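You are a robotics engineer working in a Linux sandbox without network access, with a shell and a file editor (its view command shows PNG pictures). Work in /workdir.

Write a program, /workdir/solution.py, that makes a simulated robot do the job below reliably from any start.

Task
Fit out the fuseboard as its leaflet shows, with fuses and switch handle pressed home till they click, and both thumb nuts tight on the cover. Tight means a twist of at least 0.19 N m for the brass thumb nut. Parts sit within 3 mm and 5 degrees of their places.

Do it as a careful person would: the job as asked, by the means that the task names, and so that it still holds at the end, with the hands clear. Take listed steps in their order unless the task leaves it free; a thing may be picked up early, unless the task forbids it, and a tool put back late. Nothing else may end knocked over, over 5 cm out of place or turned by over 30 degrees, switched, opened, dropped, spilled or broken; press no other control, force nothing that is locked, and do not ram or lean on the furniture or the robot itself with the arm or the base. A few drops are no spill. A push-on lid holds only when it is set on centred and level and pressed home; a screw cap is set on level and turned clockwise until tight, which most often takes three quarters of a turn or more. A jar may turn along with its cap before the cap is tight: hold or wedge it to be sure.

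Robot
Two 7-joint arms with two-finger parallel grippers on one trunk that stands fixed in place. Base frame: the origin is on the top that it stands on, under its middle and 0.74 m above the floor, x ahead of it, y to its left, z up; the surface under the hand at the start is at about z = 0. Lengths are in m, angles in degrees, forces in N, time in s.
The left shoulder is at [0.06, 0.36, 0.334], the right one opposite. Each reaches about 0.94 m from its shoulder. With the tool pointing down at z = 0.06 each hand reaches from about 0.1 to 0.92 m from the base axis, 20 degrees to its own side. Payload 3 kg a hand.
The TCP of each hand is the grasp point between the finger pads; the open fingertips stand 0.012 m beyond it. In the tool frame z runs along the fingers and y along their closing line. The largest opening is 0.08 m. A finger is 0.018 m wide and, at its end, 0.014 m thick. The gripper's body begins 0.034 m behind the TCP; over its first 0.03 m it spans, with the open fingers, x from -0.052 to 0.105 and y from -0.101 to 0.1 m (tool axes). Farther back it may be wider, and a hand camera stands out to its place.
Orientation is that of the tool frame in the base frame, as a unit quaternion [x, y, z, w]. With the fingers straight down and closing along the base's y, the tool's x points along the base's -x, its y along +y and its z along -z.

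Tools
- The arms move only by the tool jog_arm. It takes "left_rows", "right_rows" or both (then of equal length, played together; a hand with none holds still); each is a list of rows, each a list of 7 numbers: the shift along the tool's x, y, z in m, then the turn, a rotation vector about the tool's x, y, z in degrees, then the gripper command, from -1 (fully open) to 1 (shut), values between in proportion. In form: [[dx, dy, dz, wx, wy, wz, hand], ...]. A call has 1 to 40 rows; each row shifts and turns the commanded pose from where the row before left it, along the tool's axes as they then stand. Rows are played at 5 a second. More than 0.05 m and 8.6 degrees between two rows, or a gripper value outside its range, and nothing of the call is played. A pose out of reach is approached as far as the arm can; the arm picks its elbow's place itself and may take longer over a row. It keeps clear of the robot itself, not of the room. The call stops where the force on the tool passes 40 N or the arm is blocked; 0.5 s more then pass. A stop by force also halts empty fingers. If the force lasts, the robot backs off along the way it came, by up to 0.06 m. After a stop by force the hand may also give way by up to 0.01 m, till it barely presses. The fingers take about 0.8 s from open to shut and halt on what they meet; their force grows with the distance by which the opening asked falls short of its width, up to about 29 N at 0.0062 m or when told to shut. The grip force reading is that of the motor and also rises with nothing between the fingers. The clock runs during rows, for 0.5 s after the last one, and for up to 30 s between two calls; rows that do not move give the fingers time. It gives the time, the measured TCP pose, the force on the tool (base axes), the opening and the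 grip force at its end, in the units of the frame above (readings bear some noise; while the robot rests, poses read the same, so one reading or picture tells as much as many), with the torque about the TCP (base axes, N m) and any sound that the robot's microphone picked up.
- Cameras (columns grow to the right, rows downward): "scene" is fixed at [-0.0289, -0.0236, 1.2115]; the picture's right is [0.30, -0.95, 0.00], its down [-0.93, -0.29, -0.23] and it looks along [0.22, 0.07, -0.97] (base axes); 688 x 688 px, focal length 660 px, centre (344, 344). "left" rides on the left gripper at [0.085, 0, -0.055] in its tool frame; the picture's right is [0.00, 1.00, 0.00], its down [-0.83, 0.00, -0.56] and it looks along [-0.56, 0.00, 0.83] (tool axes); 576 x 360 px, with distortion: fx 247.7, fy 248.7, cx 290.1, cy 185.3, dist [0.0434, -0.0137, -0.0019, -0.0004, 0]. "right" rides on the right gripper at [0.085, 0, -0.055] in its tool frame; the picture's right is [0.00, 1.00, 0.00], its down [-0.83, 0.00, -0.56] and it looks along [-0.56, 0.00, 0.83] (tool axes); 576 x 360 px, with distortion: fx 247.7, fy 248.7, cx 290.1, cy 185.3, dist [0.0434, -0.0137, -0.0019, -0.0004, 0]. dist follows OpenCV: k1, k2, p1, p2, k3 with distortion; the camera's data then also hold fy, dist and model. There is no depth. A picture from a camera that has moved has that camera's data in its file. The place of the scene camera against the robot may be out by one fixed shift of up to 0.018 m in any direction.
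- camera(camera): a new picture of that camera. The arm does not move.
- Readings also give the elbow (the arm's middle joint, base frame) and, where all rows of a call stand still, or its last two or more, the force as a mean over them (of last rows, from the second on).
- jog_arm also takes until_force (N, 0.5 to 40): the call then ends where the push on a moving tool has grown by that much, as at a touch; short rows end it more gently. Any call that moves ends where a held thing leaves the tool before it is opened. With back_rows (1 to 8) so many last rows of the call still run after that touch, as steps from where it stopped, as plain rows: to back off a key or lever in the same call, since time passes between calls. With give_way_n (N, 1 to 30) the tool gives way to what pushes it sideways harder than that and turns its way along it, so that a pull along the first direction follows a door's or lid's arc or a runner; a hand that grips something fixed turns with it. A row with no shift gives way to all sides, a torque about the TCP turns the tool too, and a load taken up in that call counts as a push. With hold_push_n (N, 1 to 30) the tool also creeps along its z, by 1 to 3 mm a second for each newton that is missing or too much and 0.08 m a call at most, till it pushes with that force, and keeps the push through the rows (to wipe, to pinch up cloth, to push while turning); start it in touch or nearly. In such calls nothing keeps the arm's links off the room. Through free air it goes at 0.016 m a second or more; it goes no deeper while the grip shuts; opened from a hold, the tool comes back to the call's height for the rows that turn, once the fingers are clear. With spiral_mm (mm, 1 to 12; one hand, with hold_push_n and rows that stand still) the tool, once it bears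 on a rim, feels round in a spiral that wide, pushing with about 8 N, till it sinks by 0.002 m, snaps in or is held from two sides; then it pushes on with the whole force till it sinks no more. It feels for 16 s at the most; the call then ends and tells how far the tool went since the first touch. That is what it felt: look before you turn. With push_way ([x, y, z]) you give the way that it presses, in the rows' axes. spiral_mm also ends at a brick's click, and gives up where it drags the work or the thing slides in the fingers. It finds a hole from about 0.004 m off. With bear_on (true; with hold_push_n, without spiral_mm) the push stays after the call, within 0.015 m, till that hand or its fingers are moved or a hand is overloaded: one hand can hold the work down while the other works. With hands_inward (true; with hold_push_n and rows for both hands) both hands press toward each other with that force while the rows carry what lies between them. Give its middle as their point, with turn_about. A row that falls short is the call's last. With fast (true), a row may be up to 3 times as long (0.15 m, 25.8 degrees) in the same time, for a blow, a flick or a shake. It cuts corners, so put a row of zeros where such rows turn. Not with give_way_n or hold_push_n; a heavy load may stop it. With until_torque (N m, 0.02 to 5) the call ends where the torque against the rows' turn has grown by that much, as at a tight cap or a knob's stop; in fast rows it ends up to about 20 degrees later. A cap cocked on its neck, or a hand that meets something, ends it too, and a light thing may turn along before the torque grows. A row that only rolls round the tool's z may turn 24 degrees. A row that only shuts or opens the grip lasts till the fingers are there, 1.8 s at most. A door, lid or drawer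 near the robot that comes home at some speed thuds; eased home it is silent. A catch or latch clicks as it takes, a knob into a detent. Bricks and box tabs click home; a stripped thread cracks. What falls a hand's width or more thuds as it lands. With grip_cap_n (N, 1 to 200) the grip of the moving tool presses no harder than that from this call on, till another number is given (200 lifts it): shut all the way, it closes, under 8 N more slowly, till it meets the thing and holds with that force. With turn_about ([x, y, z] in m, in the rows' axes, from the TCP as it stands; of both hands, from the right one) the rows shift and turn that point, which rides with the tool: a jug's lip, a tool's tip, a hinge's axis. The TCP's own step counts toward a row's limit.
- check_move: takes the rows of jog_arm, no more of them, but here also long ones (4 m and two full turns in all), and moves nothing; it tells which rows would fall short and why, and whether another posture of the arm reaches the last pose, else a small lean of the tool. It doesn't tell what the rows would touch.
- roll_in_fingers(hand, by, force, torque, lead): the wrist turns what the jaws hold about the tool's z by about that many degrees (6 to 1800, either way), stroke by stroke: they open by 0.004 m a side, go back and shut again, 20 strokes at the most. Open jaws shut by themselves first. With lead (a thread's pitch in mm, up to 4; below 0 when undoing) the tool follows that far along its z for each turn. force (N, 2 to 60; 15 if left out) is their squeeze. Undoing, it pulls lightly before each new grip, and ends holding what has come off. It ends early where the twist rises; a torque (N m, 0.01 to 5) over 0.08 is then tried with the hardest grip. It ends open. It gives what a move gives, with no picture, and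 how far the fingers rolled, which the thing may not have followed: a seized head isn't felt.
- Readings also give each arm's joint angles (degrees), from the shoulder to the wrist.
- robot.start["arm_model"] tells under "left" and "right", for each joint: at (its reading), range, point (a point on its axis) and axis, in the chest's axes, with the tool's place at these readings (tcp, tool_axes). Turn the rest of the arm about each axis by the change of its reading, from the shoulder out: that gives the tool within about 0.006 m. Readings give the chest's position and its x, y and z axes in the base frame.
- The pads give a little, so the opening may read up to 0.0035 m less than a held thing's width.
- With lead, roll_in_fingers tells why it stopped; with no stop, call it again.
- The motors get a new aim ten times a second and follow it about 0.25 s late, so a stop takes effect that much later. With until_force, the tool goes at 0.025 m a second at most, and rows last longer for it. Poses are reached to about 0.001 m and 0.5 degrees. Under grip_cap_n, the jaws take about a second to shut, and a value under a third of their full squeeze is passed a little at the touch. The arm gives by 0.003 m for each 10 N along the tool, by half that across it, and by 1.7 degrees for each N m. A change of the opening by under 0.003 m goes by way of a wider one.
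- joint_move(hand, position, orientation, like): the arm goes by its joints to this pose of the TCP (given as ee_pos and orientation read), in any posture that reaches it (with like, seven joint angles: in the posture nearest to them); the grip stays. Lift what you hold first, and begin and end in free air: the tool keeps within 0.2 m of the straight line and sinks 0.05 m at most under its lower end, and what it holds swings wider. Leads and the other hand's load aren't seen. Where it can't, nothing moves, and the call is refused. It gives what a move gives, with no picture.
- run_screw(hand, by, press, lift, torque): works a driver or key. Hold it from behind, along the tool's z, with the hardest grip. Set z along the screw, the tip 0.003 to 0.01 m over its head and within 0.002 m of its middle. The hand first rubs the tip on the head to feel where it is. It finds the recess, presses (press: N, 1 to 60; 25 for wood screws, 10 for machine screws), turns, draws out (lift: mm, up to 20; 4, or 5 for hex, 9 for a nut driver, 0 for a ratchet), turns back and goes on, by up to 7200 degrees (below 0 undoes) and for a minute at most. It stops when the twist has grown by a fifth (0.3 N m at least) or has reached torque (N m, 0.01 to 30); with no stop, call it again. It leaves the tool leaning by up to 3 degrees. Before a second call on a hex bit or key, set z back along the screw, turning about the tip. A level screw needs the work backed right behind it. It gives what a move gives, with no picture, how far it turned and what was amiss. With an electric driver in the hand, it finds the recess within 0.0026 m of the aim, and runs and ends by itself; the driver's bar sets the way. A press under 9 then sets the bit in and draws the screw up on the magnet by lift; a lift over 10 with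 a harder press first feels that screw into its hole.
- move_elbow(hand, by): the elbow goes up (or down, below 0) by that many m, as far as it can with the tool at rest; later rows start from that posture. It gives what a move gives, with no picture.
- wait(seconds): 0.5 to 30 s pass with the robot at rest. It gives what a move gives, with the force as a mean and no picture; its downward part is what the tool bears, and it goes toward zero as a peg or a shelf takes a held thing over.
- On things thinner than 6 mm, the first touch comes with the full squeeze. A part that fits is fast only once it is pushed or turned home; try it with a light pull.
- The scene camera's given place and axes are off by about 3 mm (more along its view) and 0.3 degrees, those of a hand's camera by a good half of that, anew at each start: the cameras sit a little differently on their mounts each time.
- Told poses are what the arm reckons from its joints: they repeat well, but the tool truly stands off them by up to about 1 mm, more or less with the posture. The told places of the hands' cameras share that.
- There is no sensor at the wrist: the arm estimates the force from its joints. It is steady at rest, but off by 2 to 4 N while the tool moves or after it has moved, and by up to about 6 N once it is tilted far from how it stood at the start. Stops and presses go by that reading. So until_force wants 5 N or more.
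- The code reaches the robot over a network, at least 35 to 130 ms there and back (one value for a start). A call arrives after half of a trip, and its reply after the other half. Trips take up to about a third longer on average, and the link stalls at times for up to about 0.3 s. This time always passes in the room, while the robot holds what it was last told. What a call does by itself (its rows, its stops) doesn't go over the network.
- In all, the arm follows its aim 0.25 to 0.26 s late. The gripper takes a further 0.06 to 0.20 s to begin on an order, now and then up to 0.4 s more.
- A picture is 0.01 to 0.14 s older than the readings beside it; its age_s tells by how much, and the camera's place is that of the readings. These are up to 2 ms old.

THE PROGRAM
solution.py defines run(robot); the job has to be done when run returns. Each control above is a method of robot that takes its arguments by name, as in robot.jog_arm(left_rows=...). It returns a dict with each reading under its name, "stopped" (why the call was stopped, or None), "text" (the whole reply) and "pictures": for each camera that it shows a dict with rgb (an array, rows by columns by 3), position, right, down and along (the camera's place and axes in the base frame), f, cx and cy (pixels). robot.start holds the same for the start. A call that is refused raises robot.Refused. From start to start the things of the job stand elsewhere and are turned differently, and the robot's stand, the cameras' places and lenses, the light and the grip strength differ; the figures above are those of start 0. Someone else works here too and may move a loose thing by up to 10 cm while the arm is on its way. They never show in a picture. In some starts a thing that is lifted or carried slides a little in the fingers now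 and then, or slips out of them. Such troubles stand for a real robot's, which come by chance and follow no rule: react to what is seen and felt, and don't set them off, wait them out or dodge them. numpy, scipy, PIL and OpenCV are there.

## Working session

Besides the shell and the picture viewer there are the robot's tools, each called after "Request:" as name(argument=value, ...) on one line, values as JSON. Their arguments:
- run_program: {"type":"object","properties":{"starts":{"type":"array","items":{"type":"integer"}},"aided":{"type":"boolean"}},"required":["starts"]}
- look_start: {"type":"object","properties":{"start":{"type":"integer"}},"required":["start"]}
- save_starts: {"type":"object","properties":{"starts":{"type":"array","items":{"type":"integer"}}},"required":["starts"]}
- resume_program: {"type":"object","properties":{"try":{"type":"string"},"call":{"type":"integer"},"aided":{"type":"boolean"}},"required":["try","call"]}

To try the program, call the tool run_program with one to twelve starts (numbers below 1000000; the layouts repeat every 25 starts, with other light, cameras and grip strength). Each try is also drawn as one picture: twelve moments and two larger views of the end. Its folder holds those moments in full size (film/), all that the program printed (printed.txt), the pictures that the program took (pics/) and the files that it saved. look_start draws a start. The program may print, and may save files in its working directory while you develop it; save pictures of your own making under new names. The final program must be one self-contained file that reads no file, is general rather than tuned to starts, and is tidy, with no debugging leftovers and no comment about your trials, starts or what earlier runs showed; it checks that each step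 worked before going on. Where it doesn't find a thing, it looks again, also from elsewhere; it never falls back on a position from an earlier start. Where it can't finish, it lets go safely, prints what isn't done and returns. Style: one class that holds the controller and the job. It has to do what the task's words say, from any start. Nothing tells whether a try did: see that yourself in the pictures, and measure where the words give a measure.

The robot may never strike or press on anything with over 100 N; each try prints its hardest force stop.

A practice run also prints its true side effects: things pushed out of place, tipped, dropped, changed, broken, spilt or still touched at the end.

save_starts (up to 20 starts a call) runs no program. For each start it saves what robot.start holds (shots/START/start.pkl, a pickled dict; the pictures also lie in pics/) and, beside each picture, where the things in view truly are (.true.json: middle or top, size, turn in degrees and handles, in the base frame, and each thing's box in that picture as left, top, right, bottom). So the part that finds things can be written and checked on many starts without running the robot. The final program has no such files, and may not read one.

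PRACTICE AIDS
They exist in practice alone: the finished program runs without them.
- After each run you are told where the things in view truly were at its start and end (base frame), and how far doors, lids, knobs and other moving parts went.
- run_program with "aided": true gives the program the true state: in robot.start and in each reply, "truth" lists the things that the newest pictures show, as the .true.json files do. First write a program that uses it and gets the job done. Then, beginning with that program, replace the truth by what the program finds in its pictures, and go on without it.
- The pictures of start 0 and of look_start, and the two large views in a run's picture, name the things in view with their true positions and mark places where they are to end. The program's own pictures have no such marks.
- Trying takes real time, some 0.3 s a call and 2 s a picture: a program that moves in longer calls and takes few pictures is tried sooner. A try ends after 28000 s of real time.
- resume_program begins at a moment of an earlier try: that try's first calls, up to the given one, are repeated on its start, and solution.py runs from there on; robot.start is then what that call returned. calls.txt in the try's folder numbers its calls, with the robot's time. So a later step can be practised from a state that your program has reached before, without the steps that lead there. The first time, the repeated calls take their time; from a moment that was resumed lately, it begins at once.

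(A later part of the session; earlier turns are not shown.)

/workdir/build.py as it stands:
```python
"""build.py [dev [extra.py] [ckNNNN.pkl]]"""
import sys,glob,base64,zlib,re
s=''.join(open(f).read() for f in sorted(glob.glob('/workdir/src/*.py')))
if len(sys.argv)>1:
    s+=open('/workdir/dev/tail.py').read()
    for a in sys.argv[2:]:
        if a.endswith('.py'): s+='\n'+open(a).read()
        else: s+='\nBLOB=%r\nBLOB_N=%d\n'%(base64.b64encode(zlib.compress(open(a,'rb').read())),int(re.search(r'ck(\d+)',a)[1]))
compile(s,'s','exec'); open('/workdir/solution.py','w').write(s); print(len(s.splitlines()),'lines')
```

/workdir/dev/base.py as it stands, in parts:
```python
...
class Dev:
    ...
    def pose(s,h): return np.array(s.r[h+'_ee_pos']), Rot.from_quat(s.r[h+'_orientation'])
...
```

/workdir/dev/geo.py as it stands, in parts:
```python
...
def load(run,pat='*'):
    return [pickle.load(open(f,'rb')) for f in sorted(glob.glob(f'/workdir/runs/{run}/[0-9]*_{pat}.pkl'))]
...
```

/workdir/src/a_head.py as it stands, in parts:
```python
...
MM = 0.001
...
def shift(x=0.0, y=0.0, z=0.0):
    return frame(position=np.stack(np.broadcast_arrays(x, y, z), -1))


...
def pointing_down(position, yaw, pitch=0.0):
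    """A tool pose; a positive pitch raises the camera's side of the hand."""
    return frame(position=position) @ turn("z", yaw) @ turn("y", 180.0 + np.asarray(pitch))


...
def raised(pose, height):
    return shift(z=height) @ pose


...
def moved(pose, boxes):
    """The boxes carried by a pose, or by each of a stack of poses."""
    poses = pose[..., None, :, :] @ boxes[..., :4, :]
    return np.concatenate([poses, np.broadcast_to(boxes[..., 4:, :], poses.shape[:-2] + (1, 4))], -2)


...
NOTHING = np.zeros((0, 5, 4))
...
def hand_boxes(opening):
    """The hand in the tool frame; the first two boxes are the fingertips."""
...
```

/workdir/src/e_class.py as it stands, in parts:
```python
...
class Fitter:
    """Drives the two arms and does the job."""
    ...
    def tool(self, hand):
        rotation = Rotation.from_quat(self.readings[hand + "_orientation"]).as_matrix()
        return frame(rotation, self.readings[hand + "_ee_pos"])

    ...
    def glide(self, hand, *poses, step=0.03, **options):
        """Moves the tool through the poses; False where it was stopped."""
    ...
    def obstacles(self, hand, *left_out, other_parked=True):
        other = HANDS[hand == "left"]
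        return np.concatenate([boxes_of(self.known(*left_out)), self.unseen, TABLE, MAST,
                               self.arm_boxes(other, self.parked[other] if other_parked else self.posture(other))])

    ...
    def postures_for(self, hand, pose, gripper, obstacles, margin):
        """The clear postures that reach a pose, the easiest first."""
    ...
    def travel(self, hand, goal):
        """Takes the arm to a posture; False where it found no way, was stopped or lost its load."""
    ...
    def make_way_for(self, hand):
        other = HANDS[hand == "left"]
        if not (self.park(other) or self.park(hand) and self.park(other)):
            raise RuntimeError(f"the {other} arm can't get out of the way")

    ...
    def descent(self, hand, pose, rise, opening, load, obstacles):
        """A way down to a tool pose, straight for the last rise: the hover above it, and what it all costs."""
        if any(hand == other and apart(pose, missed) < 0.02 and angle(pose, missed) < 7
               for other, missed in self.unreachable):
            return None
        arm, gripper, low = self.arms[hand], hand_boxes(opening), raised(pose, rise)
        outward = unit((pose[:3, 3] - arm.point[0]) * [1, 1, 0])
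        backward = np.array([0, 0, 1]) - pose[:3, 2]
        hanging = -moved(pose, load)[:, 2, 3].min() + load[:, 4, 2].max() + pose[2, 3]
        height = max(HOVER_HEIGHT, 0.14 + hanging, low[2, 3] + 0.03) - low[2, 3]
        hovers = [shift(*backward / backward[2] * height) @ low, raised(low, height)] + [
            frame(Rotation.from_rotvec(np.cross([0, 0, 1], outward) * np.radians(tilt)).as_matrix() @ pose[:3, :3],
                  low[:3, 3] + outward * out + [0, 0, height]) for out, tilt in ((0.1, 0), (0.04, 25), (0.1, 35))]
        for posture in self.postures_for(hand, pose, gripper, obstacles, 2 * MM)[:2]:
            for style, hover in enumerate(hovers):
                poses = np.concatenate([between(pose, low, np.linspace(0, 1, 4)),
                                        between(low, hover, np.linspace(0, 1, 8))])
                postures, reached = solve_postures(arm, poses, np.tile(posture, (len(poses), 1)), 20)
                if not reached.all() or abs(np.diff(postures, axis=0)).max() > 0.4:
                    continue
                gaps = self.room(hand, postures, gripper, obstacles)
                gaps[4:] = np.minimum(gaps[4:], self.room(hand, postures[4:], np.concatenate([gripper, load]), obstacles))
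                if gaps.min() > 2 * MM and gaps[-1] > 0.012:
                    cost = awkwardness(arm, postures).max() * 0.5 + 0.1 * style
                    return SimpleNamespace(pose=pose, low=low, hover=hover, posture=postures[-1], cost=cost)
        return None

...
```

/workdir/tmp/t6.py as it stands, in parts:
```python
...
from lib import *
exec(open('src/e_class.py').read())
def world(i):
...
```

```bash
cd /workdir; python dev/sum.py 014_start0 190 200 150; echo; python dev/sum.py 014_start0 266 296 150; echo;  python dev/sum.py 014_start0 528 583 150
```

```text
#190 t310 r 5  (496.4 -248.0 58.4 y-133.0 l179.8) F [1.5 0.5 -0.7] Tz 0.01 w63.6
obs <yellow shield (496.2 -247.9 0.6 y46.9 l0.0) 0.84> moved 0.6 0.2
obs <brass nut (438.1 -128.9 0.2 y0.2 l0.0) 0.85> moved 0.7 0.0
#192 t312 r 6 uf9 (496.0 -248.2 31.2 y-132.9 l179.9) F [1.1 0.1 -1.8] Tz 0.19 w63.6
#193 t313 r 1  (495.9 -248.2 31.1 y-133.5 l179.9) F [1.1 0.5 -1.1] Tz 0.26 w63.6
#194 t313 r 1  (496.3 -247.2 31.1 y-133.1 l179.7) F [0.8 0.8 0.1] Tz 0.08 w63.6
#195 t314 r 3 uf9 (495.8 -247.6 19.4 y-133.1 l179.7) F [2.2 -0.7 0.8] Tz -0.05 w63.6
#196 t316 r 1  (495.4 -247.6 19.5 y-133.0 l179.9) F [1.1 -1.3 0.0] Tz 0.04 w51.6
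#197 t317 r 3  (495.0 -247.9 59.3 y-133.0 l179.9) F [2.7 0.3 0.7] Tz -0.04 w46.6
#198 t318 r 5  (496.0 -248.1 84.8 y-133.1 l179.9) F [0.1 -1.7 0.6] Tz -0.15 w0.0 STOP stopped in row 3 (right hand): the held thing left the t
< fetch False
> search [<yellow shield None 0.84>] [ 0.496 -0.248  0.085] 0
#199 t319 r 1  (496.1 -247.8 83.7 y-133.0 l179.8) F [0.6 -1.3 -0.3] Tz -0.07 w0.0
#200 t322 joint r   (527.2 -271.2 287.2 y144.3 l146.0) F [1.0 -1.1 1.0] Tz 0.01 w0.0

#266 t403 joint r   (300.3 186.3 185.3 y-121.1 l179.8) F [2.6 1.2 -0.2] Tz 0.22 w40.4
< way_to <way (300.4 185.9 100.6 y-121.3 l180.0)>
< measure_load <ns>  hold (0.4 0.4 37.6 y179.7 l177.9) score 0.70 TRUE err [ 0.1  1.7 -0.9] yaw 59.0 tilt 0 z [0.148 0.187]
< measure_board (243.4 91.8 -0.5 y-121.5 l0.1)  score 0.73
#269 t404 r 4  (301.0 184.8 120.0 y-121.4 l177.8) F [2.2 -2.9 1.2] Tz 0.19 w40.4
< measure_load <ns>  hold (1.9 0.8 36.3 y179.6 l177.3) score 0.54 TRUE err [-0.7  0.8  0. ] yaw 59.0 tilt 2 z [0.083 0.123]
< measure_board (243.4 92.0 -0.2 y-121.4 l0.1)  score 0.77
#271 t405 r 1  (301.5 186.0 113.0 y-121.5 l177.1) F [0.9 1.1 0.1] Tz 0.28 w40.4
#272 t406 r 1  (301.6 185.8 112.5 y-121.9 l177.9) F [1.1 1.5 0.2] Tz 0.28 w40.4
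#273 t407 r 1  (301.7 185.7 112.6 y-121.9 l177.4) F [1.6 -0.2 -1.7] Tz 0.25 w40.4
> press_home right (301.5 185.8 99.7 y-121.8 l177.4) True
#274 t408 r 5 uf14 (301.5 185.7 106.4 y-121.7 l177.5) F [-0.6 -6.1 9.0] Tz 0.17 w40.4
#275 t409 r 1  (301.5 185.7 106.3 y-121.7 l177.5) F [-0.7 -5.9 8.9] Tz 0.17 w40.4
#276 t410 r 1  (301.7 186.0 106.2 y-121.7 l177.5) F [-1.6 -6.9 12.7] Tz 0.15 w40.4
#277 t411 r 1  (301.8 186.1 105.9 y-121.8 l177.4) F [-1.0 -7.0 14.6] Tz 0.16 w40.4
#278 t412 r 1  (301.8 186.2 105.4 y-121.8 l177.3) F [-2.1 -4.4 15.0] Tz 0.14 w40.4
< press_home False
#279 t413 r 3  (301.6 185.6 118.2 y-121.7 l177.4) F [1.5 -0.9 -0.5] Tz 0.0 w40.4
< measure_load <ns>  hold (1.8 0.9 36.2 y179.8 l175.6) score 0.52 TRUE err [0.4 1.3 0.3] yaw 58.0 tilt 1 z [0.082 0.121]
< measure_board (243.4 92.3 -0.5 y-121.4 l0.2)  score 0.78
#281 t414 r 1  (300.8 185.2 112.8 y-121.8 l175.6) F [0.9 0.7 -0.6] Tz 0.09 w40.4
> press_home right (300.8 185.0 99.3 y-121.6 l175.6) True
#282 t415 r 5 uf14 (301.1 185.6 105.8 y-121.7 l175.5) F [-1.7 -0.7 6.0] Tz 0.08 w40.4
#283 t416 r 1  (301.1 185.6 105.8 y-121.7 l175.5) F [-1.5 -0.5 6.0] Tz 0.08 w40.4
#284 t417 r 1  (301.1 185.6 105.6 y-121.6 l175.5) F [-2.3 -1.6 9.3] Tz 0.05 w40.4
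#285 t418 r 1  (301.1 185.5 105.4 y-121.6 l175.6) F [-3.3 -4.1 13.5] Tz 0.08 w40.4
#286 t418 r 1  (301.4 185.7 105.1 y-121.6 l175.6) F [-3.7 -5.3 16.5] Tz 0.12 w40.4
< press_home False
#287 t420 r 3  (301.2 184.9 118.5 y-121.8 l175.6) F [1.8 -1.0 0.1] Tz 0.06 w40.4
< measure_load <ns>  hold (3.5 0.9 36.3 y179.4 l172.6) score 0.51 TRUE err [-0.1  1.4  0.4] yaw 58.0 tilt 2 z [0.081 0.121]
< measure_board (243.3 91.9 -0.6 y-121.4 l0.2)  score 0.73
#289 t421 r 1  (300.2 183.3 112.8 y-121.7 l172.5) F [1.0 -1.1 -0.5] Tz 0.13 w40.4
> press_home right (300.0 183.4 99.5 y-121.9 l172.6) True
#290 t422 r 5 uf14 (300.2 183.7 105.4 y-121.8 l172.4) F [-3.0 -0.8 6.5] Tz 0.12 w40.4
#291 t423 r 1  (300.2 183.8 104.9 y-121.8 l172.5) F [-2.8 -2.4 8.8] Tz 0.03 w40.4
#292 t424 r 2  (300.2 183.9 104.8 y-121.7 l172.5) F [-2.9 -3.1 12.0] Tz 0.06 w40.4
#293 t425 r 1  (300.2 183.9 104.6 y-121.7 l172.5) F [-3.4 -4.5 16.2] Tz 0.14 w40.4
#294 t425 r 1  (300.1 183.9 104.5 y-121.7 l172.5) F [-4.2 -5.4 19.0] Tz 0.2 w40.4
< press_home False
#295 t427 r 3  (300.9 182.7 118.8 y-121.8 l172.7) F [1.7 -0.4 -1.4] Tz -0.2 w40.4
< measure_load <ns>  hold (3.2 1.0 36.0 y179.3 l172.8) score 0.48 TRUE err [0.  1.2 0. ] yaw 58.0 tilt 5 z [0.081 0.122]
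< measure_board (243.4 92.2 -0.5 y-121.4 l0.1)  score 0.67

#528 t644 r 1  (304.4 182.6 109.5 y-122.9 l178.2) F [4.2 -0.6 8.4] Tz 0.17 w40.2
#529 t645 r 1  (304.8 182.9 109.0 y-122.9 l178.3) F [3.9 -0.4 11.0] Tz 0.23 w40.2
#530 t646 r 2  (304.8 183.1 107.8 y-122.9 l178.3) F [2.8 -0.5 12.9] Tz 0.18 w40.2
#531 t647 r 2  (304.7 183.1 104.7 y-123.0 l178.3) F [1.6 -1.3 10.4] Tz 0.15 w40.2 HEARD snap
< press_home True
#532 t647 r 1  (304.7 183.2 104.6 y-123.0 l178.3) F [4.1 0.8 0.8] Tz 0.23 w40.2
#533 t648 r 1  (303.9 182.6 104.6 y-123.0 l178.3) F [2.3 -1.7 1.7] Tz 0.03 w52.2
#534 t650 r 4  (304.4 182.5 149.9 y-123.0 l178.3) F [1.8 -0.7 1.0] Tz -0.08 w52.2
> is_seated right <red carrier None 0.61> (-110.0 0.0 63.7 y180.0 l0.0)
< measure_board (245.2 90.3 -0.5 y-122.4 l0.1)  score 0.75
< is_seated True  <red carrier (303.9 183.1 63.7 y57.7 l0.0) 0.52>TRUE err [-0.1  1.1 -0.9] yaw 57.0 tilt 1 z [0.064 0.104]
#536 t651 r 3  (300.6 181.6 185.4 y-122.2 l177.3) F [-1.2 0.7 -0.2] Tz -0.05 w52.2
< insert True 1.5s
< install <red carrier (303.9 183.1 63.7 y57.7 l0.0) 0.52> 16.9s
CHECKPOINT 536
> install carrier blue -78
< plan_to_seat <plan right c0.4 pick(551.9 170.2 36.8 y-173.0 l180.0) hold(-0.0 0.0 36.9 y-180.0 l180.0) open 51.7 to(286.8 156.1 63.7 y57.7 l0.0)>
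> fetch <blue carrier (551.9 170.2 -0.1 y7.0 l0.0) 0.68> <plan right c0.4 pick(551.9 170.2 36.8 y-173.0 l180.0) hold(-0.0 0.0 36.9 y-180.0 l180.0) ope
#537 t652 r 1  (301.4 181.3 185.1 y-122.3 l177.3) F [-1.4 1.1 1.2] Tz -0.09 w52.2
#538 t654 joint r   (551.9 169.9 184.9 y-172.9 l179.9) F [1.4 -2.0 -0.1] Tz -0.07 w52.2
obs <blue carrier (552.1 169.0 -0.0 y7.0 l0.0) 0.77> moved 1.2 0.0
obs <brass nut (554.2 -19.0 0.2 y-0.0 l0.0) 0.80> moved 0.6 0.0
#541 t655 r 4  (552.1 169.4 77.9 y-172.8 l179.8) F [1.6 1.5 0.6] Tz 0.1 w52.2
obs <blue carrier (551.8 168.8 -0.0 y7.7 l0.0) 0.76> moved 0.4 0.7
#543 t657 r 6 uf9 (551.7 169.1 48.7 y-172.3 l180.0) F [1.9 -0.8 0.9] Tz 0.11 w52.2
#544 t658 r 3 uf9 (551.7 169.0 37.1 y-172.3 l180.0) F [1.9 -1.4 1.7] Tz 0.01 w52.2
#545 t660 r 1  (551.6 168.8 37.3 y-172.3 l180.0) F [1.4 -1.0 1.1] Tz -0.04 w40.4
#546 t661 r 3  (551.3 168.5 77.1 y-172.3 l180.0) F [1.5 -0.1 -1.1] Tz -0.25 w40.4
#547 t663 r 4  (551.3 169.7 184.5 y-172.8 l179.9) F [1.4 0.6 -0.1] Tz 0.16 w40.4
< fetch True
> insert right (-78.0 0.0 63.7 y0.0 l0.0)
#548 t665 joint r   (286.3 156.0 185.3 y-122.2 l179.7) F [0.9 1.7 0.1] Tz 0.23 w40.4
< way_to <way (286.7 155.9 101.0 y-122.3 l180.0)>
< measure_load <ns>  hold (-0.6 0.9 36.9 y-179.8 l178.9) score 0.77 TRUE err [-0.1  0.7  0.8] yaw -122.0 tilt 0 z [0.148 0.187]
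< measure_board (245.1 89.6 -0.1 y-122.4 l0.1)  score 0.73
#551 t666 r 4  (287.5 155.8 119.6 y-122.4 l178.9) F [1.6 0.9 -1.4] Tz 0.14 w40.4
< measure_load <ns>  hold (-1.2 0.6 36.5 y-179.7 l178.1) score 0.68 TRUE err [0.3 1.3 0.5] yaw -122.0 tilt 1 z [0.082 0.122]
< measure_board (245.4 89.9 -0.5 y-122.4 l0.1)  score 0.76
#553 t668 r 1  (287.9 155.8 112.9 y-122.3 l177.8) F [3.0 -0.7 -2.3] Tz 0.28 w40.4
#554 t668 r 1  (286.6 155.3 112.5 y-121.9 l178.1) F [4.2 -0.4 -1.1] Tz 0.16 w40.4
#555 t669 r 1  (287.8 155.9 112.4 y-122.3 l178.1) F [3.4 0.0 -0.6] Tz 0.23 w40.4
> press_home right (287.3 155.7 99.6 y-122.1 l178.0) True
#556 t671 r 5 uf14 (288.1 156.4 106.1 y-122.3 l178.1) F [1.9 -2.0 7.2] Tz 0.07 w40.4
#557 t672 r 1  (288.1 156.4 106.1 y-122.3 l178.2) F [2.7 -2.0 10.0] Tz 0.21 w40.4
#558 t672 r 1  (288.1 156.3 105.9 y-122.2 l178.2) F [2.2 -3.6 14.2] Tz 0.27 w40.4
#559 t673 r 1  (288.1 156.3 105.8 y-122.2 l178.2) F [2.0 -4.4 16.2] Tz 0.28 w40.4
#560 t674 r 1  (288.2 156.5 105.6 y-122.2 l178.2) F [0.4 -2.5 17.4] Tz 0.12 w40.4
< press_home False
#561 t675 r 3  (288.2 155.7 119.0 y-122.2 l178.0) F [2.8 -0.4 -0.1] Tz 0.07 w40.4
< measure_load <ns>  hold (-0.4 1.3 36.6 y-179.7 l179.2) score 0.66 TRUE err [0.2 0.9 0.8] yaw -122.0 tilt 3 z [0.081 0.122]
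< measure_board (245.1 90.1 -0.9 y-122.4 l0.2)  score 0.77
#563 t676 r 1  (287.7 155.7 112.2 y-122.2 l179.2) F [2.3 0.7 -0.6] Tz 0.18 w40.4
> press_home right (287.7 155.7 99.2 y-122.1 l179.1) True
#564 t678 r 5 uf14 (288.2 156.7 106.0 y-122.2 l179.3) F [-0.1 -2.2 9.1] Tz 0.16 w40.4
#565 t678 r 1  (288.2 156.7 106.0 y-122.2 l179.3) F [-0.1 -2.1 8.9] Tz 0.17 w40.4
#566 t679 r 1  (288.2 156.7 105.9 y-122.2 l179.3) F [-0.9 -2.9 11.9] Tz 0.18 w40.4
#567 t680 r 1  (288.2 156.7 105.8 y-122.2 l179.3) F [-1.4 -5.2 16.3] Tz 0.16 w40.4
#568 t681 r 1  (288.2 156.6 105.6 y-122.2 l179.3) F [-2.5 -5.9 18.6] Tz 0.14 w40.4
< press_home False
#569 t682 r 3  (288.6 155.4 117.5 y-122.2 l179.1) F [1.2 0.7 -0.7] Tz 0.01 w40.4
< measure_load <ns>  hold (-0.9 0.9 36.2 y-179.7 l179.2) score 0.66 TRUE err [0.3 1.1 0.7] yaw -122.0 tilt 2 z [0.08 0.12]
< measure_board (245.5 90.2 -0.3 y-122.3 l0.1)  score 0.78
#571 t683 r 1  (287.7 154.1 112.1 y-122.2 l178.9) F [2.5 0.3 1.1] Tz 0.0 w40.4
#572 t684 r 1  (287.4 154.7 112.6 y-121.8 l179.2) F [0.8 -0.2 0.0] Tz -0.01 w40.4
#573 t684 r 1  (287.3 154.7 112.5 y-121.7 l179.2) F [0.4 0.5 -0.1] Tz 0.05 w40.4
> press_home right (287.1 154.5 99.5 y-122.0 l179.1) True
#574 t686 r 6 uf14 (287.9 155.2 105.6 y-121.8 l179.3) F [-0.6 -1.9 7.8] Tz 0.1 w40.4
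#575 t687 r 1  (287.8 155.3 105.1 y-121.8 l179.3) F [-0.7 -2.7 9.0] Tz 0.07 w40.4
#576 t688 r 2  (287.9 155.4 104.4 y-121.8 l179.3) F [0.9 -2.5 12.4] Tz 0.11 w40.4
#577 t689 r 2  (288.1 155.4 101.9 y-121.8 l179.4) F [1.1 -0.1 10.5] Tz 0.11 w40.4
#578 t690 r 2  (287.8 155.6 100.1 y-121.9 l179.5) F [1.2 -2.9 12.5] Tz 0.09 w40.4 HEARD snap
< press_home True
#579 t691 r 1  (287.8 155.6 100.1 y-121.9 l179.6) F [1.9 -2.5 0.7] Tz 0.0 w40.4
#580 t692 r 1  (287.7 155.6 100.0 y-121.9 l179.5) F [1.1 -1.1 0.8] Tz 0.01 w52.4
#581 t693 r 4  (288.5 155.2 145.1 y-121.9 l179.6) F [2.3 1.5 1.0] Tz -0.12 w52.4
> is_seated right <blue carrier None 0.66> (-78.0 0.0 63.7 y180.0 l0.0)
< measure_board (245.1 90.0 -0.2 y-122.4 l0.1)  score 0.66
< is_seated True  <blue carrier (287.2 156.1 63.7 y57.7 l0.0) 0.57>TRUE err [0.2 1.1 0.1] yaw -122.0 tilt 1 z [0.063 0.102]
#583 t694 r 3  (286.5 155.6 184.8 y-122.3 l179.7) F [1.5 1.0 -1.0] Tz 0.11 w52.4
< insert True 1.2s
< install <blue carrier (287.2 156.1 63.7 y57.7 l0.0) 0.57> 1.5s
CHECKPOINT 583
> install carrier white -46
< plan_to_seat <plan left c2.0 pick(285.6 619.9 38.3 y-135.9 l170.0) hold(-5.1 0.0 38.0 y-180.0 l170.0) open 51.7 to(270.1 129.0 63.7 y-122.3 l0.0)>
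> fetch <white carrier (284.5 618.9 0.1 y44.1 l0.0) 0.58> <plan left c2.0 pick(285.6 619.9 38.3 y-135.9 l170.0) hold(-5.1 0.0 38.0 y-180.0 l170.0) ope
```

```bash
cd /workdir; python - <<'E'
s=open('src/e_class.py').read()
s=s.replace("hanging = -moved(pose, load)[:, 2, 3].min() + load[:, 4, 2].max() + pose[2, 3]","hanging = (pose[2, 3] - moved(pose, load)[:, 2, 3] + load[:, 4, 2]).max(initial=0.012)")
open('src/e_class.py','w').write(s)
E
cat > dev/x_arm.py <<'E'
def arm_experiment(robot):
    f = Fitter(robot); f.unseen = NOTHING; out = []
    def go(hand, aim, goal, tag, **k):
        f.glide(hand, aim, **k); t = f.tool(hand)
        e = (t - goal)[:3, 3] * 1e3; r = Rotation.from_matrix(t[:3, :3] @ goal[:3, :3].T).as_rotvec(degrees=True)
        out.append((hand, tag, (aim - goal)[:3, 3] * 1e3, e, r, f.readings[hand + "_wrist_force"], f.readings[hand + "_joint angles"])); pickle.dump(out, open("arm.pk", "wb"))
        return t
    for hand, xy, yaw in (("right", (0.30, 0.1), -120), ("left", (0.36, 0.05), 170)):
        f.make_way_for(hand)
        top = pointing_down((*xy, 0.22), yaw)
        f.travel(hand, f.postures_for(hand, top, hand_boxes(.08), f.obstacles(hand), .01)[0])
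        g = raised(top, -0.03)
        go(hand, g, g, "down")
        for _ in range(2): go(hand, g, g, "still")
        for ax in (0, 1):
            for v in (0.4, 0.8, 1.2, 1.6, 1.2, 0.8, 0.4, 0, -0.4, -0.8, -0.4, 0):
                go(hand, shift(*np.eye(3)[ax] * v * MM) @ g, g, "ax%d" % ax)
        for gain, kw in ((0, dict(step=0.002)), (0.7, dict(step=0.002)), (0.7, dict(step=0.002, until_force=14))):
            go(hand, top, top, "up"); bias = np.zeros(2)
            for k in range(1, 7):
                g = raised(top, -0.004 * k)
                t = go(hand, shift(*bias) @ g, g, "gain%s" % gain, **kw); bias -= gain * (t - g)[:2, 3]
        for rep in range(3):
            go(hand, shift(.003 * (rep - 1), 0.003) @ top, top, "up"); g = raised(top, -0.02)
            f.glide(hand, *[shift(a * np.cos(k * 1.57), a * np.sin(k * 1.57)) @ g for k, a in enumerate(np.linspace(1.5, 0.2, 8) * MM)], g)
            go(hand, g, g, "degauss")
_run0 = _run
def _run(robot):
    if os.getcwd().endswith("start1"): arm_experiment(robot)
    else: _run0(robot)
E
ls runs/014_start3/ck*; tail -3 runs/014_start3/calls.txt; python build.py dev dev/x_nut.py dev/x_arm.py
```

```text
runs/014_start3/ck0037.pkl
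runs/014_start3/ck0066.pkl
87 173.7 s jog_arm
88 173.7 s camera
89 174.8 s jog_arm
1669 lines
```

Request:
run_program(starts=[1,3], aided=true)

```text
start 1: the program ran to its end; ended at 133 s after 121 calls; force stops 0; side effects: none; picture: runs/015_start1/film.png
truly, at the start (base frame, m): spare fuseboard middle [0.285, 0.0, 0.06], turned -90.0 degrees; red fuse shield middle [0.364, -0.428, 0.008], turned 132.0 degrees; white fuse shield middle [0.536, -0.351, 0.008], turned -178.0 degrees; green fuse shield middle [0.278, -0.329, 0.008], turned -156.0 degrees; white fuse shield middle [0.501, -0.084, 0.008], turned -58.0 degrees; yellow fuse shield middle [0.45, -0.157, 0.008], turned 155.0 degrees; clear fuse cover middle [0.449, 0.097, 0.033], turned -111.0 degrees; blue fuse carrier middle [0.483, 0.291, 0.02], turned -56.0 degrees; green fuse carrier middle [0.427, 0.478, 0.02], turned 79.0 degrees; white fuse carrier middle [0.361, 0.38, 0.02], turned -159.0 degrees; main switch handle middle [0.485, -0.221, 0.012], turned -166.0 degrees; brass thumb nut middle [0.276, -0.425, 0.007], turned 99.0 degrees; brass thumb nut middle [0.217, -0.241, 0.007], turned 166.0 degrees; fuseboard leaflet middle [0.644, 0.0, 0.133], turned -90.0 degrees
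truly, at the end (base frame, m): spare fuseboard middle [0.285, 0.0, 0.06], turned -90.0 degrees; red fuse shield middle [0.364, -0.428, 0.008], turned 132.0 degrees; white fuse shield middle [0.536, -0.351, 0.008], turned -178.0 degrees; green fuse shield middle [0.278, -0.329, 0.008], turned -156.0 degrees; white fuse shield middle [0.501, -0.084, 0.008], turned -58.0 degrees; yellow fuse shield middle [0.45, -0.157, 0.008], turned 155.0 degrees; clear fuse cover middle [0.449, 0.097, 0.033], turned -111.0 degrees; blue fuse carrier middle [0.483, 0.291, 0.02], turned -56.0 degrees; green fuse carrier middle [0.427, 0.478, 0.02], turned 79.0 degrees; white fuse carrier middle [0.361, 0.38, 0.02], turned -159.0 degrees; main switch handle middle [0.485, -0.221, 0.012], turned -166.0 degrees; brass thumb nut middle [0.276, -0.425, 0.007], turned 99.0 degrees; brass thumb nut middle [0.217, -0.241, 0.007], turned 166.0 degrees; fuseboard leaflet middle [0.644, 0.0, 0.133], turned -90.0 degrees; grooved fuse rest middle [0.245, 0.34, 0.01], turned -90.0 degrees; white pizza box lid flap middle [0.24, -0.952, 0.002], turned to 0.0 degrees (shut 90.0, open 0.0)
truly, parts that move: white pizza box lid flap turns from 90 (shut) to 0 (open) degrees: 0 at the start, 0 to 0 on the way, 0 at the end
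calls 121 clock 133.1 cpu 1

start 3: the program ran to its end; ended at 425 s after 223 calls; force stops 0; side effects: none; picture: runs/015_start3/film.png
truly, at the start (base frame, m): spare fuseboard middle [0.283, -0.01, 0.06], turned -113.0 degrees; red fuse shield middle [0.34, -0.447, 0.008], turned -19.0 degrees; blue fuse shield middle [0.291, -0.263, 0.008], turned 106.0 degrees; white fuse shield middle [0.469, -0.452, 0.008], turned -118.0 degrees; green fuse shield middle [0.207, -0.308, 0.008], turned -52.0 degrees; white fuse shield middle [0.385, -0.29, 0.008], turned -85.0 degrees; yellow fuse shield middle [0.484, -0.345, 0.008], turned -94.0 degrees; clear fuse cover middle [0.378, 0.33, 0.033], turned -88.0 degrees; red fuse carrier middle [0.498, 0.154, 0.02], turned -110.0 degrees; blue fuse carrier middle [0.199, 0.319, 0.02], turned -155.0 degrees; white fuse carrier middle [0.51, 0.447, 0.02], turned 127.0 degrees; green fuse carrier middle [0.382, 0.533, 0.02], turned -162.0 degrees; white fuse carrier middle [0.468, 0.092, 0.02], turned -110.0 degrees; yellow fuse carrier middle [0.177, 0.239, 0.02], turned -88.0 degrees; main switch handle middle [0.382, -0.385, 0.012], turned 52.0 degrees; brass thumb nut middle [0.464, -0.068, 0.007], turned -144.0 degrees
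truly, at the end (base frame, m): spare fuseboard middle [0.283, -0.01, 0.06], turned -113.0 degrees; red fuse shield middle [0.34, -0.447, 0.008], turned -19.0 degrees; blue fuse shield middle [0.291, -0.263, 0.008], turned 106.0 degrees; white fuse shield middle [0.469, -0.452, 0.008], turned -118.0 degrees; white fuse shield middle [0.385, -0.29, 0.008], turned -85.0 degrees; yellow fuse shield middle [0.484, -0.345, 0.008], turned -94.0 degrees; clear fuse cover middle [0.296, 0.018, 0.091], turned -113.0 degrees; red fuse carrier middle [0.498, 0.154, 0.02], turned -110.0 degrees; white fuse carrier middle [0.516, 0.45, 0.02], turned 133.0 degrees; green fuse carrier middle [0.382, 0.533, 0.02], turned -162.0 degrees; white fuse carrier middle [0.468, 0.092, 0.02], turned -110.0 degrees; main switch handle middle [0.382, -0.385, 0.012], turned 52.0 degrees; brass thumb nut middle [0.464, -0.068, 0.007], turned -144.0 degrees; brass thumb nut middle [0.471, -0.022, 0.007], turned 90.0 degrees; white pizza box lid flap middle [0.29, -0.952, 0.002], turned to 0.0 degrees (shut 90.0, open 0.0)
truly, parts that move: white pizza box lid flap turns from 90 (shut) to 0 (open) degrees: 0 at the start, 0 to 0 on the way, 0 at the end
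Stopped, because no brown cover is to be seen. Not done: [('cover', 'brown', np.float64(-30.0)), ('nut', 'brass', -140.0), ('nut', 'brass', 80.0)]
calls 223 clock 424.9 cpu 143
```

```bash
cd /workdir; python dev/sum.py 015_start3;  python dev/sum.py 015_start3 56 70 170; python - <<'E'
import pickle,numpy as np
np.set_printoptions(precision=1,suppress=True,linewidth=200,sign=' ',floatmode='fixed')
for h,tag,a,e,r,F,q in pickle.load(open('/workdir/runs/015_start1/arm.pk','rb')):
    print(h[0],tag[:7].ljust(7),a[:2],'e',e,'r',r,'F',np.array(F))
E
```

```text
#37 t78 cover brown -30: r0 LOST#46(brown cover) LOST#46(white carrier) fetch-FAIL#47 SEARCH#47 NEW#54(brown cover) NEW#54(white carrier) r0 h.52 b.35 h.49 b.34 b.60 s.40 NOTSEATED#80 insert-FAIL#81 SEARCH#81 NEW#89(brown cover) plan_to_seat-FAIL#89 DETOUR-None SEARCH#89 NEW#94(brown cover) plan_to_seat-FAIL#94 DETOUR-None SEARCH#94
#223 t425
#56 t145 r 1  (128.1 -766.5 360.9 y144.3 l179.8) F [-1.6 0.4 -1.4] Tz -0.11 w23.0
#57 t148 joint r   (614.6 -459.3 368.3 y-157.9 l179.6) F [-1.4 0.2 0.1] Tz 0.06 w23.0
#58 t151 joint r   (451.2 315.9 206.6 y-100.0 l179.8) F [-2.1 0.4 -0.8] Tz 0.04 w23.0
obs <brown cover (451.2 316.7 0.0 y80.2 l0.0) 0.66> moved 0.9 0.3
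#61 t152 r 4  (451.7 316.6 107.3 y-100.1 l179.8) F [-0.7 -1.4 -1.4] Tz 0.01 w23.0
obs <brown cover (450.9 317.2 -0.6 y80.1 l0.0) 0.56> moved 0.8 0.1
#63 t154 r 6 uf9 (451.3 317.9 78.1 y-100.0 l179.9) F [-0.6 -0.1 -1.4] Tz 0.01 w23.0
#64 t155 r 1  (450.3 316.2 77.2 y-100.1 l179.9) F [-1.6 0.3 -0.6] Tz -0.01 w23.0
#65 t156 r 1  (451.0 317.5 78.5 y-99.5 l179.4) F [-1.8 -1.2 -1.0] Tz -0.11 w23.0
#66 t157 r 3 uf9 (451.3 317.3 65.6 y-100.1 l179.9) F [-1.0 -0.3 1.2] Tz 0.07 w23.0
#67 t158 r 1  (451.3 317.3 65.7 y-100.0 l179.9) F [-1.0 0.3 1.0] Tz 0.14 w11.8
#68 t160 r 3  (451.2 317.2 105.2 y-100.1 l179.9) F [-0.1 -1.1 -1.6] Tz -0.03 w11.8
#69 t161 r 4  (451.2 315.6 206.2 y-100.0 l179.9) F [-0.6 0.4 -1.9] Tz 0.05 w11.8
< fetch True
> insert right (-30.0 0.0 58.5 y0.0 l0.0)
#70 t164 joint r   (294.9 17.5 224.0 y-113.0 l179.9) F [-1.2 -0.7 -0.9] Tz -0.07 w11.8
< way_to <way (294.6 18.0 124.8 y-113.0 l180.0)>
r down    [ 0.0  0.0] e [-0.2 -0.3 -0.3] r [ 0.0 -0.0 -0.1] F [ 1.1  0.3  0.9]
r still   [ 0.0  0.0] e [-0.2 -0.4 -0.1] r [ 0.2 -0.0 -0.1] F [ 1.0  0.1  0.7]
r still   [ 0.0  0.0] e [-0.2 -0.4 -0.1] r [ 0.2 -0.0 -0.1] F [ 1.0 -0.3  0.2]
r ax0     [ 0.4  0.0] e [-0.2 -0.4 -0.1] r [ 0.0 -0.0 -0.1] F [ 1.0 -0.2 -0.1]
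r ax0     [ 0.8  0.0] e [ 1.2 -0.1 -0.1] r [ 0.0 -0.0 -0.1] F [ 2.2 -0.1 -0.5]
r ax0     [ 1.2  0.0] e [ 1.2  0.0  0.0] r [ 0.2 -0.0 -0.1] F [ 2.6 -0.1 -0.3]
r ax0     [ 1.6  0.0] e [ 1.2  0.0  0.0] r [ 0.2 -0.0 -0.1] F [ 2.4 -0.3 -0.2]
r ax0     [ 1.2  0.0] e [ 1.2  0.0  0.0] r [ 0.2 -0.0 -0.1] F [ 1.7  0.0 -0.1]
r ax0     [ 0.8  0.0] e [ 1.2  0.0  0.0] r [ 0.2 -0.0 -0.1] F [ 1.9  0.1 -0.2]
r ax0     [ 0.4  0.0] e [ 1.2  0.0  0.0] r [ 0.2 -0.0 -0.1] F [ 1.6 -0.3 -0.2]
r ax0     [ 0.0  0.0] e [-0.5 -0.1  0.0] r [ 0.2 -0.0 -0.1] F [ 2.3 -0.4  0.1]
r ax0     [-0.4  0.0] e [-0.4 -0.2 -0.1] r [ 0.2 -0.0 -0.1] F [ 2.7 -0.1  0.5]
r ax0     [-0.8  0.0] e [-0.4 -0.2  0.0] r [ 0.2 -0.0 -0.1] F [ 2.6 -0.1  0.9]
r ax0     [-0.4  0.0] e [-0.4 -0.2 -0.1] r [ 0.0 -0.0 -0.1] F [ 2.7 -0.1  0.6]
r ax0     [ 0.0  0.0] e [-0.4 -0.2  0.0] r [ 0.2 -0.0 -0.1] F [ 2.7 -0.1  0.7]
r ax1     [ 0.0  0.4] e [-0.3  0.1  0.0] r [ 0.2 -0.0 -0.1] F [ 2.5 -0.2  0.7]
r ax1     [ 0.0  0.8] e [-0.1  0.4  0.0] r [ 0.2 -0.0 -0.1] F [ 1.5 -0.2 -0.9]
r ax1     [ 0.0  1.2] e [-0.1  0.4  0.0] r [ 0.2 -0.0 -0.1] F [ 1.1  0.1 -0.8]
r ax1     [ 0.0  1.6] e [ 0.4  1.3  0.1] r [ 0.0 -0.0 -0.1] F [ 0.5  0.3 -0.2]
r ax1     [ 0.0  1.2] e [ 0.3  1.3  0.1] r [ 0.2 -0.0 -0.1] F [ 1.0 -0.2 -0.2]
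r ax1     [ 0.0  0.8] e [-0.3  0.3 -0.2] r [ 0.2 -0.0 -0.1] F [ 1.2 -0.2  0.3]
r ax1     [ 0.0  0.4] e [-0.3  0.3 -0.2] r [ 0.0 -0.0 -0.1] F [ 1.3 -0.1  0.5]
r ax1     [ 0.0  0.0] e [-0.3  0.2 -0.2] r [ 0.0 -0.0 -0.1] F [ 1.4 -0.5  0.7]
r ax1     [ 0.0 -0.4] e [-0.3  0.3 -0.2] r [ 0.2 -0.0 -0.1] F [ 1.0 -0.9  0.8]
r ax1     [ 0.0 -0.8] e [ 0.4 -0.9 -0.1] r [ 0.2 -0.0 -0.1] F [ 0.4 -0.2 -0.9]
r ax1     [ 0.0 -0.4] e [ 0.3 -0.9 -0.2] r [ 0.0 -0.0 -0.1] F [ 0.3  0.2  0.3]
r ax1     [ 0.0  0.0] e [-0.2  0.3 -0.3] r [ 0.0 -0.0 -0.1] F [ 1.6 -0.6  0.2]
r up      [ 0.0  0.0] e [-0.3 -0.3  0.1] r [ 0.2 -0.0 -0.1] F [ 1.7  0.2 -1.2]
r gain0   [ 0.0  0.0] e [-0.3  0.0  0.2] r [ 0.0 -0.0 -0.1] F [ 1.8  0.7  0.7]
r gain0   [ 0.0  0.0] e [ 0.0  0.2  0.3] r [ 0.2 -0.0 -0.1] F [ 0.8  0.1  0.6]
r gain0   [ 0.0  0.0] e [-0.3  0.1 -0.3] r [ 0.0 -0.0 -0.1] F [ 0.4 -0.6  1.3]
r gain0   [ 0.0  0.0] e [-0.4  0.1  0.4] r [ 0.0 -0.0 -0.1] F [ 2.0 -0.8  0.9]
r gain0   [ 0.0  0.0] e [-0.2  0.2 -0.2] r [ 0.2 -0.0 -0.1] F [ 1.0 -0.6  0.0]
r gain0   [ 0.0  0.0] e [-0.2  0.2  0.4] r [ 0.0 -0.0 -0.1] F [ 0.9 -0.8  0.6]
r up      [ 0.0  0.0] e [ 0.0  0.1  1.0] r [ 0.2 -0.0 -0.1] F [ 1.2 -0.8 -1.0]
r gain0.7 [ 0.0  0.0] e [-0.1  0.0  0.6] r [ 0.0 -0.0 -0.1] F [ 1.2 -0.1  0.0]
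r gain0.7 [ 0.1  0.0] e [ 0.0  0.0  0.6] r [ 0.2 -0.0 -0.1] F [ 0.6 -0.1 -0.6]
r gain0.7 [ 0.1  0.0] e [-0.2 -0.3  1.1] r [ 0.0 -0.0 -0.1] F [ 1.4 -0.6 -0.7]
r gain0.7 [ 0.2  0.2] e [-0.1 -0.3  1.1] r [ 0.0 -0.0 -0.1] F [ 1.5  0.6 -0.6]
r gain0.7 [ 0.3  0.4] e [ 0.4  0.8  0.8] r [ 0.2 -0.0 -0.1] F [ 0.5 -0.7  0.4]
r gain0.7 [-0.0 -0.1] e [ 0.0 -0.3  0.8] r [ 0.0 -0.0 -0.1] F [ 0.9  0.1  0.8]
r up      [ 0.0  0.0] e [ 0.0  0.2  0.8] r [ 0.2 -0.0  0.0] F [ 2.2 -0.5 -0.7]
r gain0.7 [ 0.0  0.0] e [-0.3  0.2  1.3] r [ 0.0 -0.0 -0.1] F [ 1.2 -0.2  0.5]
r gain0.7 [ 0.2 -0.1] e [-0.1  0.7  1.5] r [ 0.2 -0.0 -0.1] F [ 1.2  0.6  0.5]
r gain0.7 [ 0.3 -0.6] e [ 0.2 -0.3  1.3] r [ 0.0 -0.0 -0.1] F [ 1.3 -0.5  0.5]
r gain0.7 [ 0.1 -0.4] e [ 0.3 -0.2  1.4] r [ 0.0 -0.0 -0.1] F [ 1.2 -0.1  0.8]
r gain0.7 [-0.1 -0.3] e [-0.6  0.2  1.3] r [ 0.2 -0.0 -0.1] F [ 1.4  0.0  0.0]
r gain0.7 [ 0.3 -0.4] e [-0.1  0.0  1.8] r [ 0.2 -0.0 -0.1] F [ 2.2 -0.9  0.6]
r up      [-3.0  3.0] e [-3.5  3.0  2.0] r [ 0.2 -0.0 -0.1] F [ 1.9 -0.4 -0.8]
r degauss [ 0.0  0.0] e [-0.3  0.4  1.1] r [ 0.2 -0.0 -0.1] F [ 1.8 -0.1 -0.6]
r up      [ 0.0  3.0] e [-0.5  3.1  2.2] r [ 0.2 -0.0 -0.1] F [ 1.0 -0.9 -1.0]
r degauss [ 0.0  0.0] e [-0.5  0.0  1.8] r [ 0.2 -0.0 -0.1] F [ 1.3  0.0 -1.6]
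r up      [ 3.0  3.0] e [ 2.3  3.6  1.7] r [ 0.2 -0.0 -0.1] F [ 1.8 -0.6  0.0]
r degauss [ 0.0  0.0] e [-0.8  0.8  1.2] r [ 0.2 -0.0 -0.1] F [ 1.6  0.0 -0.1]
l down    [ 0.0  0.0] e [-0.4  0.2  0.4] r [ 0.1 -0.0  0.0] F [-1.7 -0.9  2.1]
l still   [ 0.0  0.0] e [-0.5  0.4  0.4] r [ 0.1 -0.1  0.0] F [-1.2 -1.2  1.6]
l still   [ 0.0  0.0] e [-0.5  0.4  0.4] r [ 0.1 -0.0  0.0] F [-0.9 -1.5  1.6]
l ax0     [ 0.4  0.0] e [-0.5  0.4  0.4] r [ 0.1 -0.0  0.0] F [-1.2 -1.5  1.5]
l ax0     [ 0.8  0.0] e [ 1.0  0.5  0.2] r [ 0.1 -0.0  0.0] F [-2.0 -2.2  1.9]
l ax0     [ 1.2  0.0] e [ 0.7  0.1  0.1] r [ 0.1 -0.0  0.0] F [-1.4 -2.0  1.9]
l ax0     [ 1.6  0.0] e [ 1.9  0.6 -0.1] r [ 0.1 -0.0  0.0] F [-1.7 -2.2  2.2]
l ax0     [ 1.2  0.0] e [ 0.9  0.2  0.0] r [ 0.1 -0.1  0.0] F [-1.3 -1.7  2.2]
l ax0     [ 0.8  0.0] e [ 1.2  0.5 -0.2] r [ 0.1 -0.0  0.0] F [-1.9 -2.0  2.2]
l ax0     [ 0.4  0.0] e [-0.2  0.0  0.0] r [ 0.1 -0.1  0.0] F [-1.4 -1.9  1.6]
l ax0     [ 0.0  0.0] e [-0.2  0.0 -0.1] r [ 0.1 -0.0  0.0] F [-1.5 -1.9  1.7]
l ax0     [-0.4  0.0] e [-0.2  0.0 -0.1] r [ 0.1 -0.0  0.0] F [-1.5 -1.9  1.5]
l ax0     [-0.8  0.0] e [-1.2  0.6 -0.1] r [ 0.1 -0.1  0.0] F [-1.4 -2.0  1.6]
l ax0     [-0.4  0.0] e [-0.3  0.1 -0.2] r [ 0.1 -0.0  0.0] F [-1.5 -1.6  1.0]
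l ax0     [ 0.0  0.0] e [-0.5  0.1  0.0] r [ 0.1 -0.0  0.0] F [-1.7 -1.4  1.3]
l ax1     [ 0.0  0.4] e [-0.5  0.1  0.0] r [ 0.1 -0.0  0.0] F [-1.8 -1.5  1.3]
l ax1     [ 0.0  0.8] e [ 0.0  1.0  0.0] r [ 0.1 -0.0  0.0] F [-1.7 -1.9  1.5]
l ax1     [ 0.0  1.2] e [-0.1  1.0  0.0] r [ 0.1 -0.0  0.0] F [-1.6 -1.8  1.4]
l ax1     [ 0.0  1.6] e [-0.3  1.9 -0.2] r [ 0.1 -0.1  0.0] F [-0.8 -2.4  1.9]
l ax1     [ 0.0  1.2] e [-0.4  1.7 -0.3] r [ 0.1 -0.0  0.0] F [-1.0 -2.4  1.6]
l ax1     [ 0.0  0.8] e [-0.4  1.7 -0.3] r [ 0.1 -0.0  0.0] F [-1.3 -2.2  1.8]
l ax1     [ 0.0  0.4] e [-0.1  0.4 -0.2] r [ 0.1 -0.0  0.0] F [-1.9 -2.3  2.2]
l ax1     [ 0.0  0.0] e [-0.1  0.4 -0.1] r [ 0.1 -0.0  0.0] F [-1.6 -2.4  2.1]
l ax1     [ 0.0 -0.4] e [-0.1  0.4 -0.1] r [ 0.1 -0.0  0.0] F [-1.4 -2.2  2.2]
l ax1     [ 0.0 -0.8] e [-0.5 -0.6 -0.3] r [ 0.1 -0.0  0.0] F [-1.8 -1.6  2.2]
l ax1     [ 0.0 -0.4] e [-0.5 -0.6 -0.2] r [ 0.1 -0.0  0.0] F [-1.9 -1.6  2.3]
l ax1     [ 0.0  0.0] e [ 0.0  0.3 -0.2] r [ 0.1 -0.0  0.0] F [-1.7 -1.3  1.7]
l up      [ 0.0  0.0] e [-0.5  0.6  0.0] r [ 0.1 -0.1  0.0] F [ 1.1 -0.9  2.5]
l gain0   [ 0.0  0.0] e [-0.1  0.5 -0.1] r [ 0.1 -0.0  0.0] F [ 0.8 -2.7  2.5]
l gain0   [ 0.0  0.0] e [-0.2  0.4  0.1] r [ 0.1 -0.0  0.0] F [ 0.1 -2.7  1.6]
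l gain0   [ 0.0  0.0] e [-0.2  0.3  0.5] r [ 0.1 -0.0  0.0] F [ 0.2 -1.9  1.3]
l gain0   [ 0.0  0.0] e [-0.2  0.4  0.2] r [ 0.1 -0.0  0.0] F [-0.2 -2.5  1.1]
l gain0   [ 0.0  0.0] e [-0.2  0.4  0.6] r [ 0.1 -0.0  0.0] F [-1.0 -2.6  0.5]
l gain0   [ 0.0  0.0] e [ 0.1  0.3  0.0] r [ 0.1 -0.0  0.0] F [-0.9 -2.7  0.6]
l up      [ 0.0  0.0] e [ 0.1  0.2  0.8] r [ 0.1 -0.1  0.0] F [-0.7 -2.2  0.9]
l gain0.7 [ 0.0  0.0] e [ 0.0  0.2  0.6] r [ 0.1 -0.0  0.0] F [-0.2 -1.5  0.8]
l gain0.7 [ 0.0 -0.1] e [ 0.2  0.1  0.6] r [ 0.1 -0.0  0.0] F [-0.5 -3.0  1.1]
l gain0.7 [-0.1 -0.2] e [ 0.4  0.0  0.4] r [ 0.1 -0.0  0.0] F [ 0.0 -3.3  0.6]
l gain0.7 [-0.4 -0.2] e [-0.2  0.4  0.6] r [ 0.1 -0.0  0.0] F [-1.1 -3.6  1.0]
l gain0.7 [-0.3 -0.5] e [-0.3  0.2  0.8] r [ 0.1 -0.0  0.0] F [ 0.2 -2.5  2.5]
l gain0.7 [-0.1 -0.6] e [-0.1  0.1  1.1] r [ 0.1 -0.0  0.0] F [ 0.3 -2.2  2.3]
l up      [ 0.0  0.0] e [-0.5  0.8  1.1] r [ 0.1 -0.1  0.0] F [-1.6 -1.3  1.6]
l gain0.7 [ 0.0  0.0] e [ 0.2  0.3  1.0] r [ 0.1 -0.0  0.0] F [-2.1 -1.3  2.5]
l gain0.7 [-0.1 -0.2] e [ 0.2  0.2  1.1] r [ 0.1 -0.0  0.0] F [-1.9 -0.5  2.3]
l gain0.7 [-0.3 -0.3] e [ 0.3  0.2  1.0] r [ 0.1 -0.0  0.0] F [-2.2 -0.6  3.3]
l gain0.7 [-0.5 -0.5] e [-0.3 -0.8  1.9] r [ 0.1 -0.0  0.0] F [-2.4 -0.5  2.5]
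l gain0.7 [-0.3  0.1] e [ 0.2  0.2  1.9] r [ 0.1 -0.0  0.0] F [-2.0 -0.5  3.2]
l gain0.7 [-0.4 -0.1] e [ 0.4  0.2  2.0] r [ 0.1 -0.0  0.0] F [-2.6  0.5  3.0]
l up      [-3.0  3.0] e [-2.8  3.2  1.9] r [ 0.1 -0.1  0.0] F [-1.8 -0.8  1.3]
l degauss [ 0.0  0.0] e [ 0.6  0.1  1.7] r [ 0.1 -0.0  0.0] F [-2.3 -1.6 -0.6]
l up      [ 0.0  3.0] e [ 0.4  3.6  1.4] r [ 0.1 -0.1  0.0] F [-1.3 -0.4  0.6]
l degauss [ 0.0  0.0] e [ 0.7  0.2  1.4] r [ 0.1 -0.0  0.0] F [-1.2 -1.9  2.9]
l up      [ 3.0  3.0] e [ 3.4  3.5  1.6] r [-0.0 -0.1  0.0] F [-1.0 -2.3  0.7]
l degauss [ 0.0  0.0] e [ 0.8  0.1  1.4] r [ 0.1 -0.0  0.0] F [-1.0 -0.5  2.6]
```

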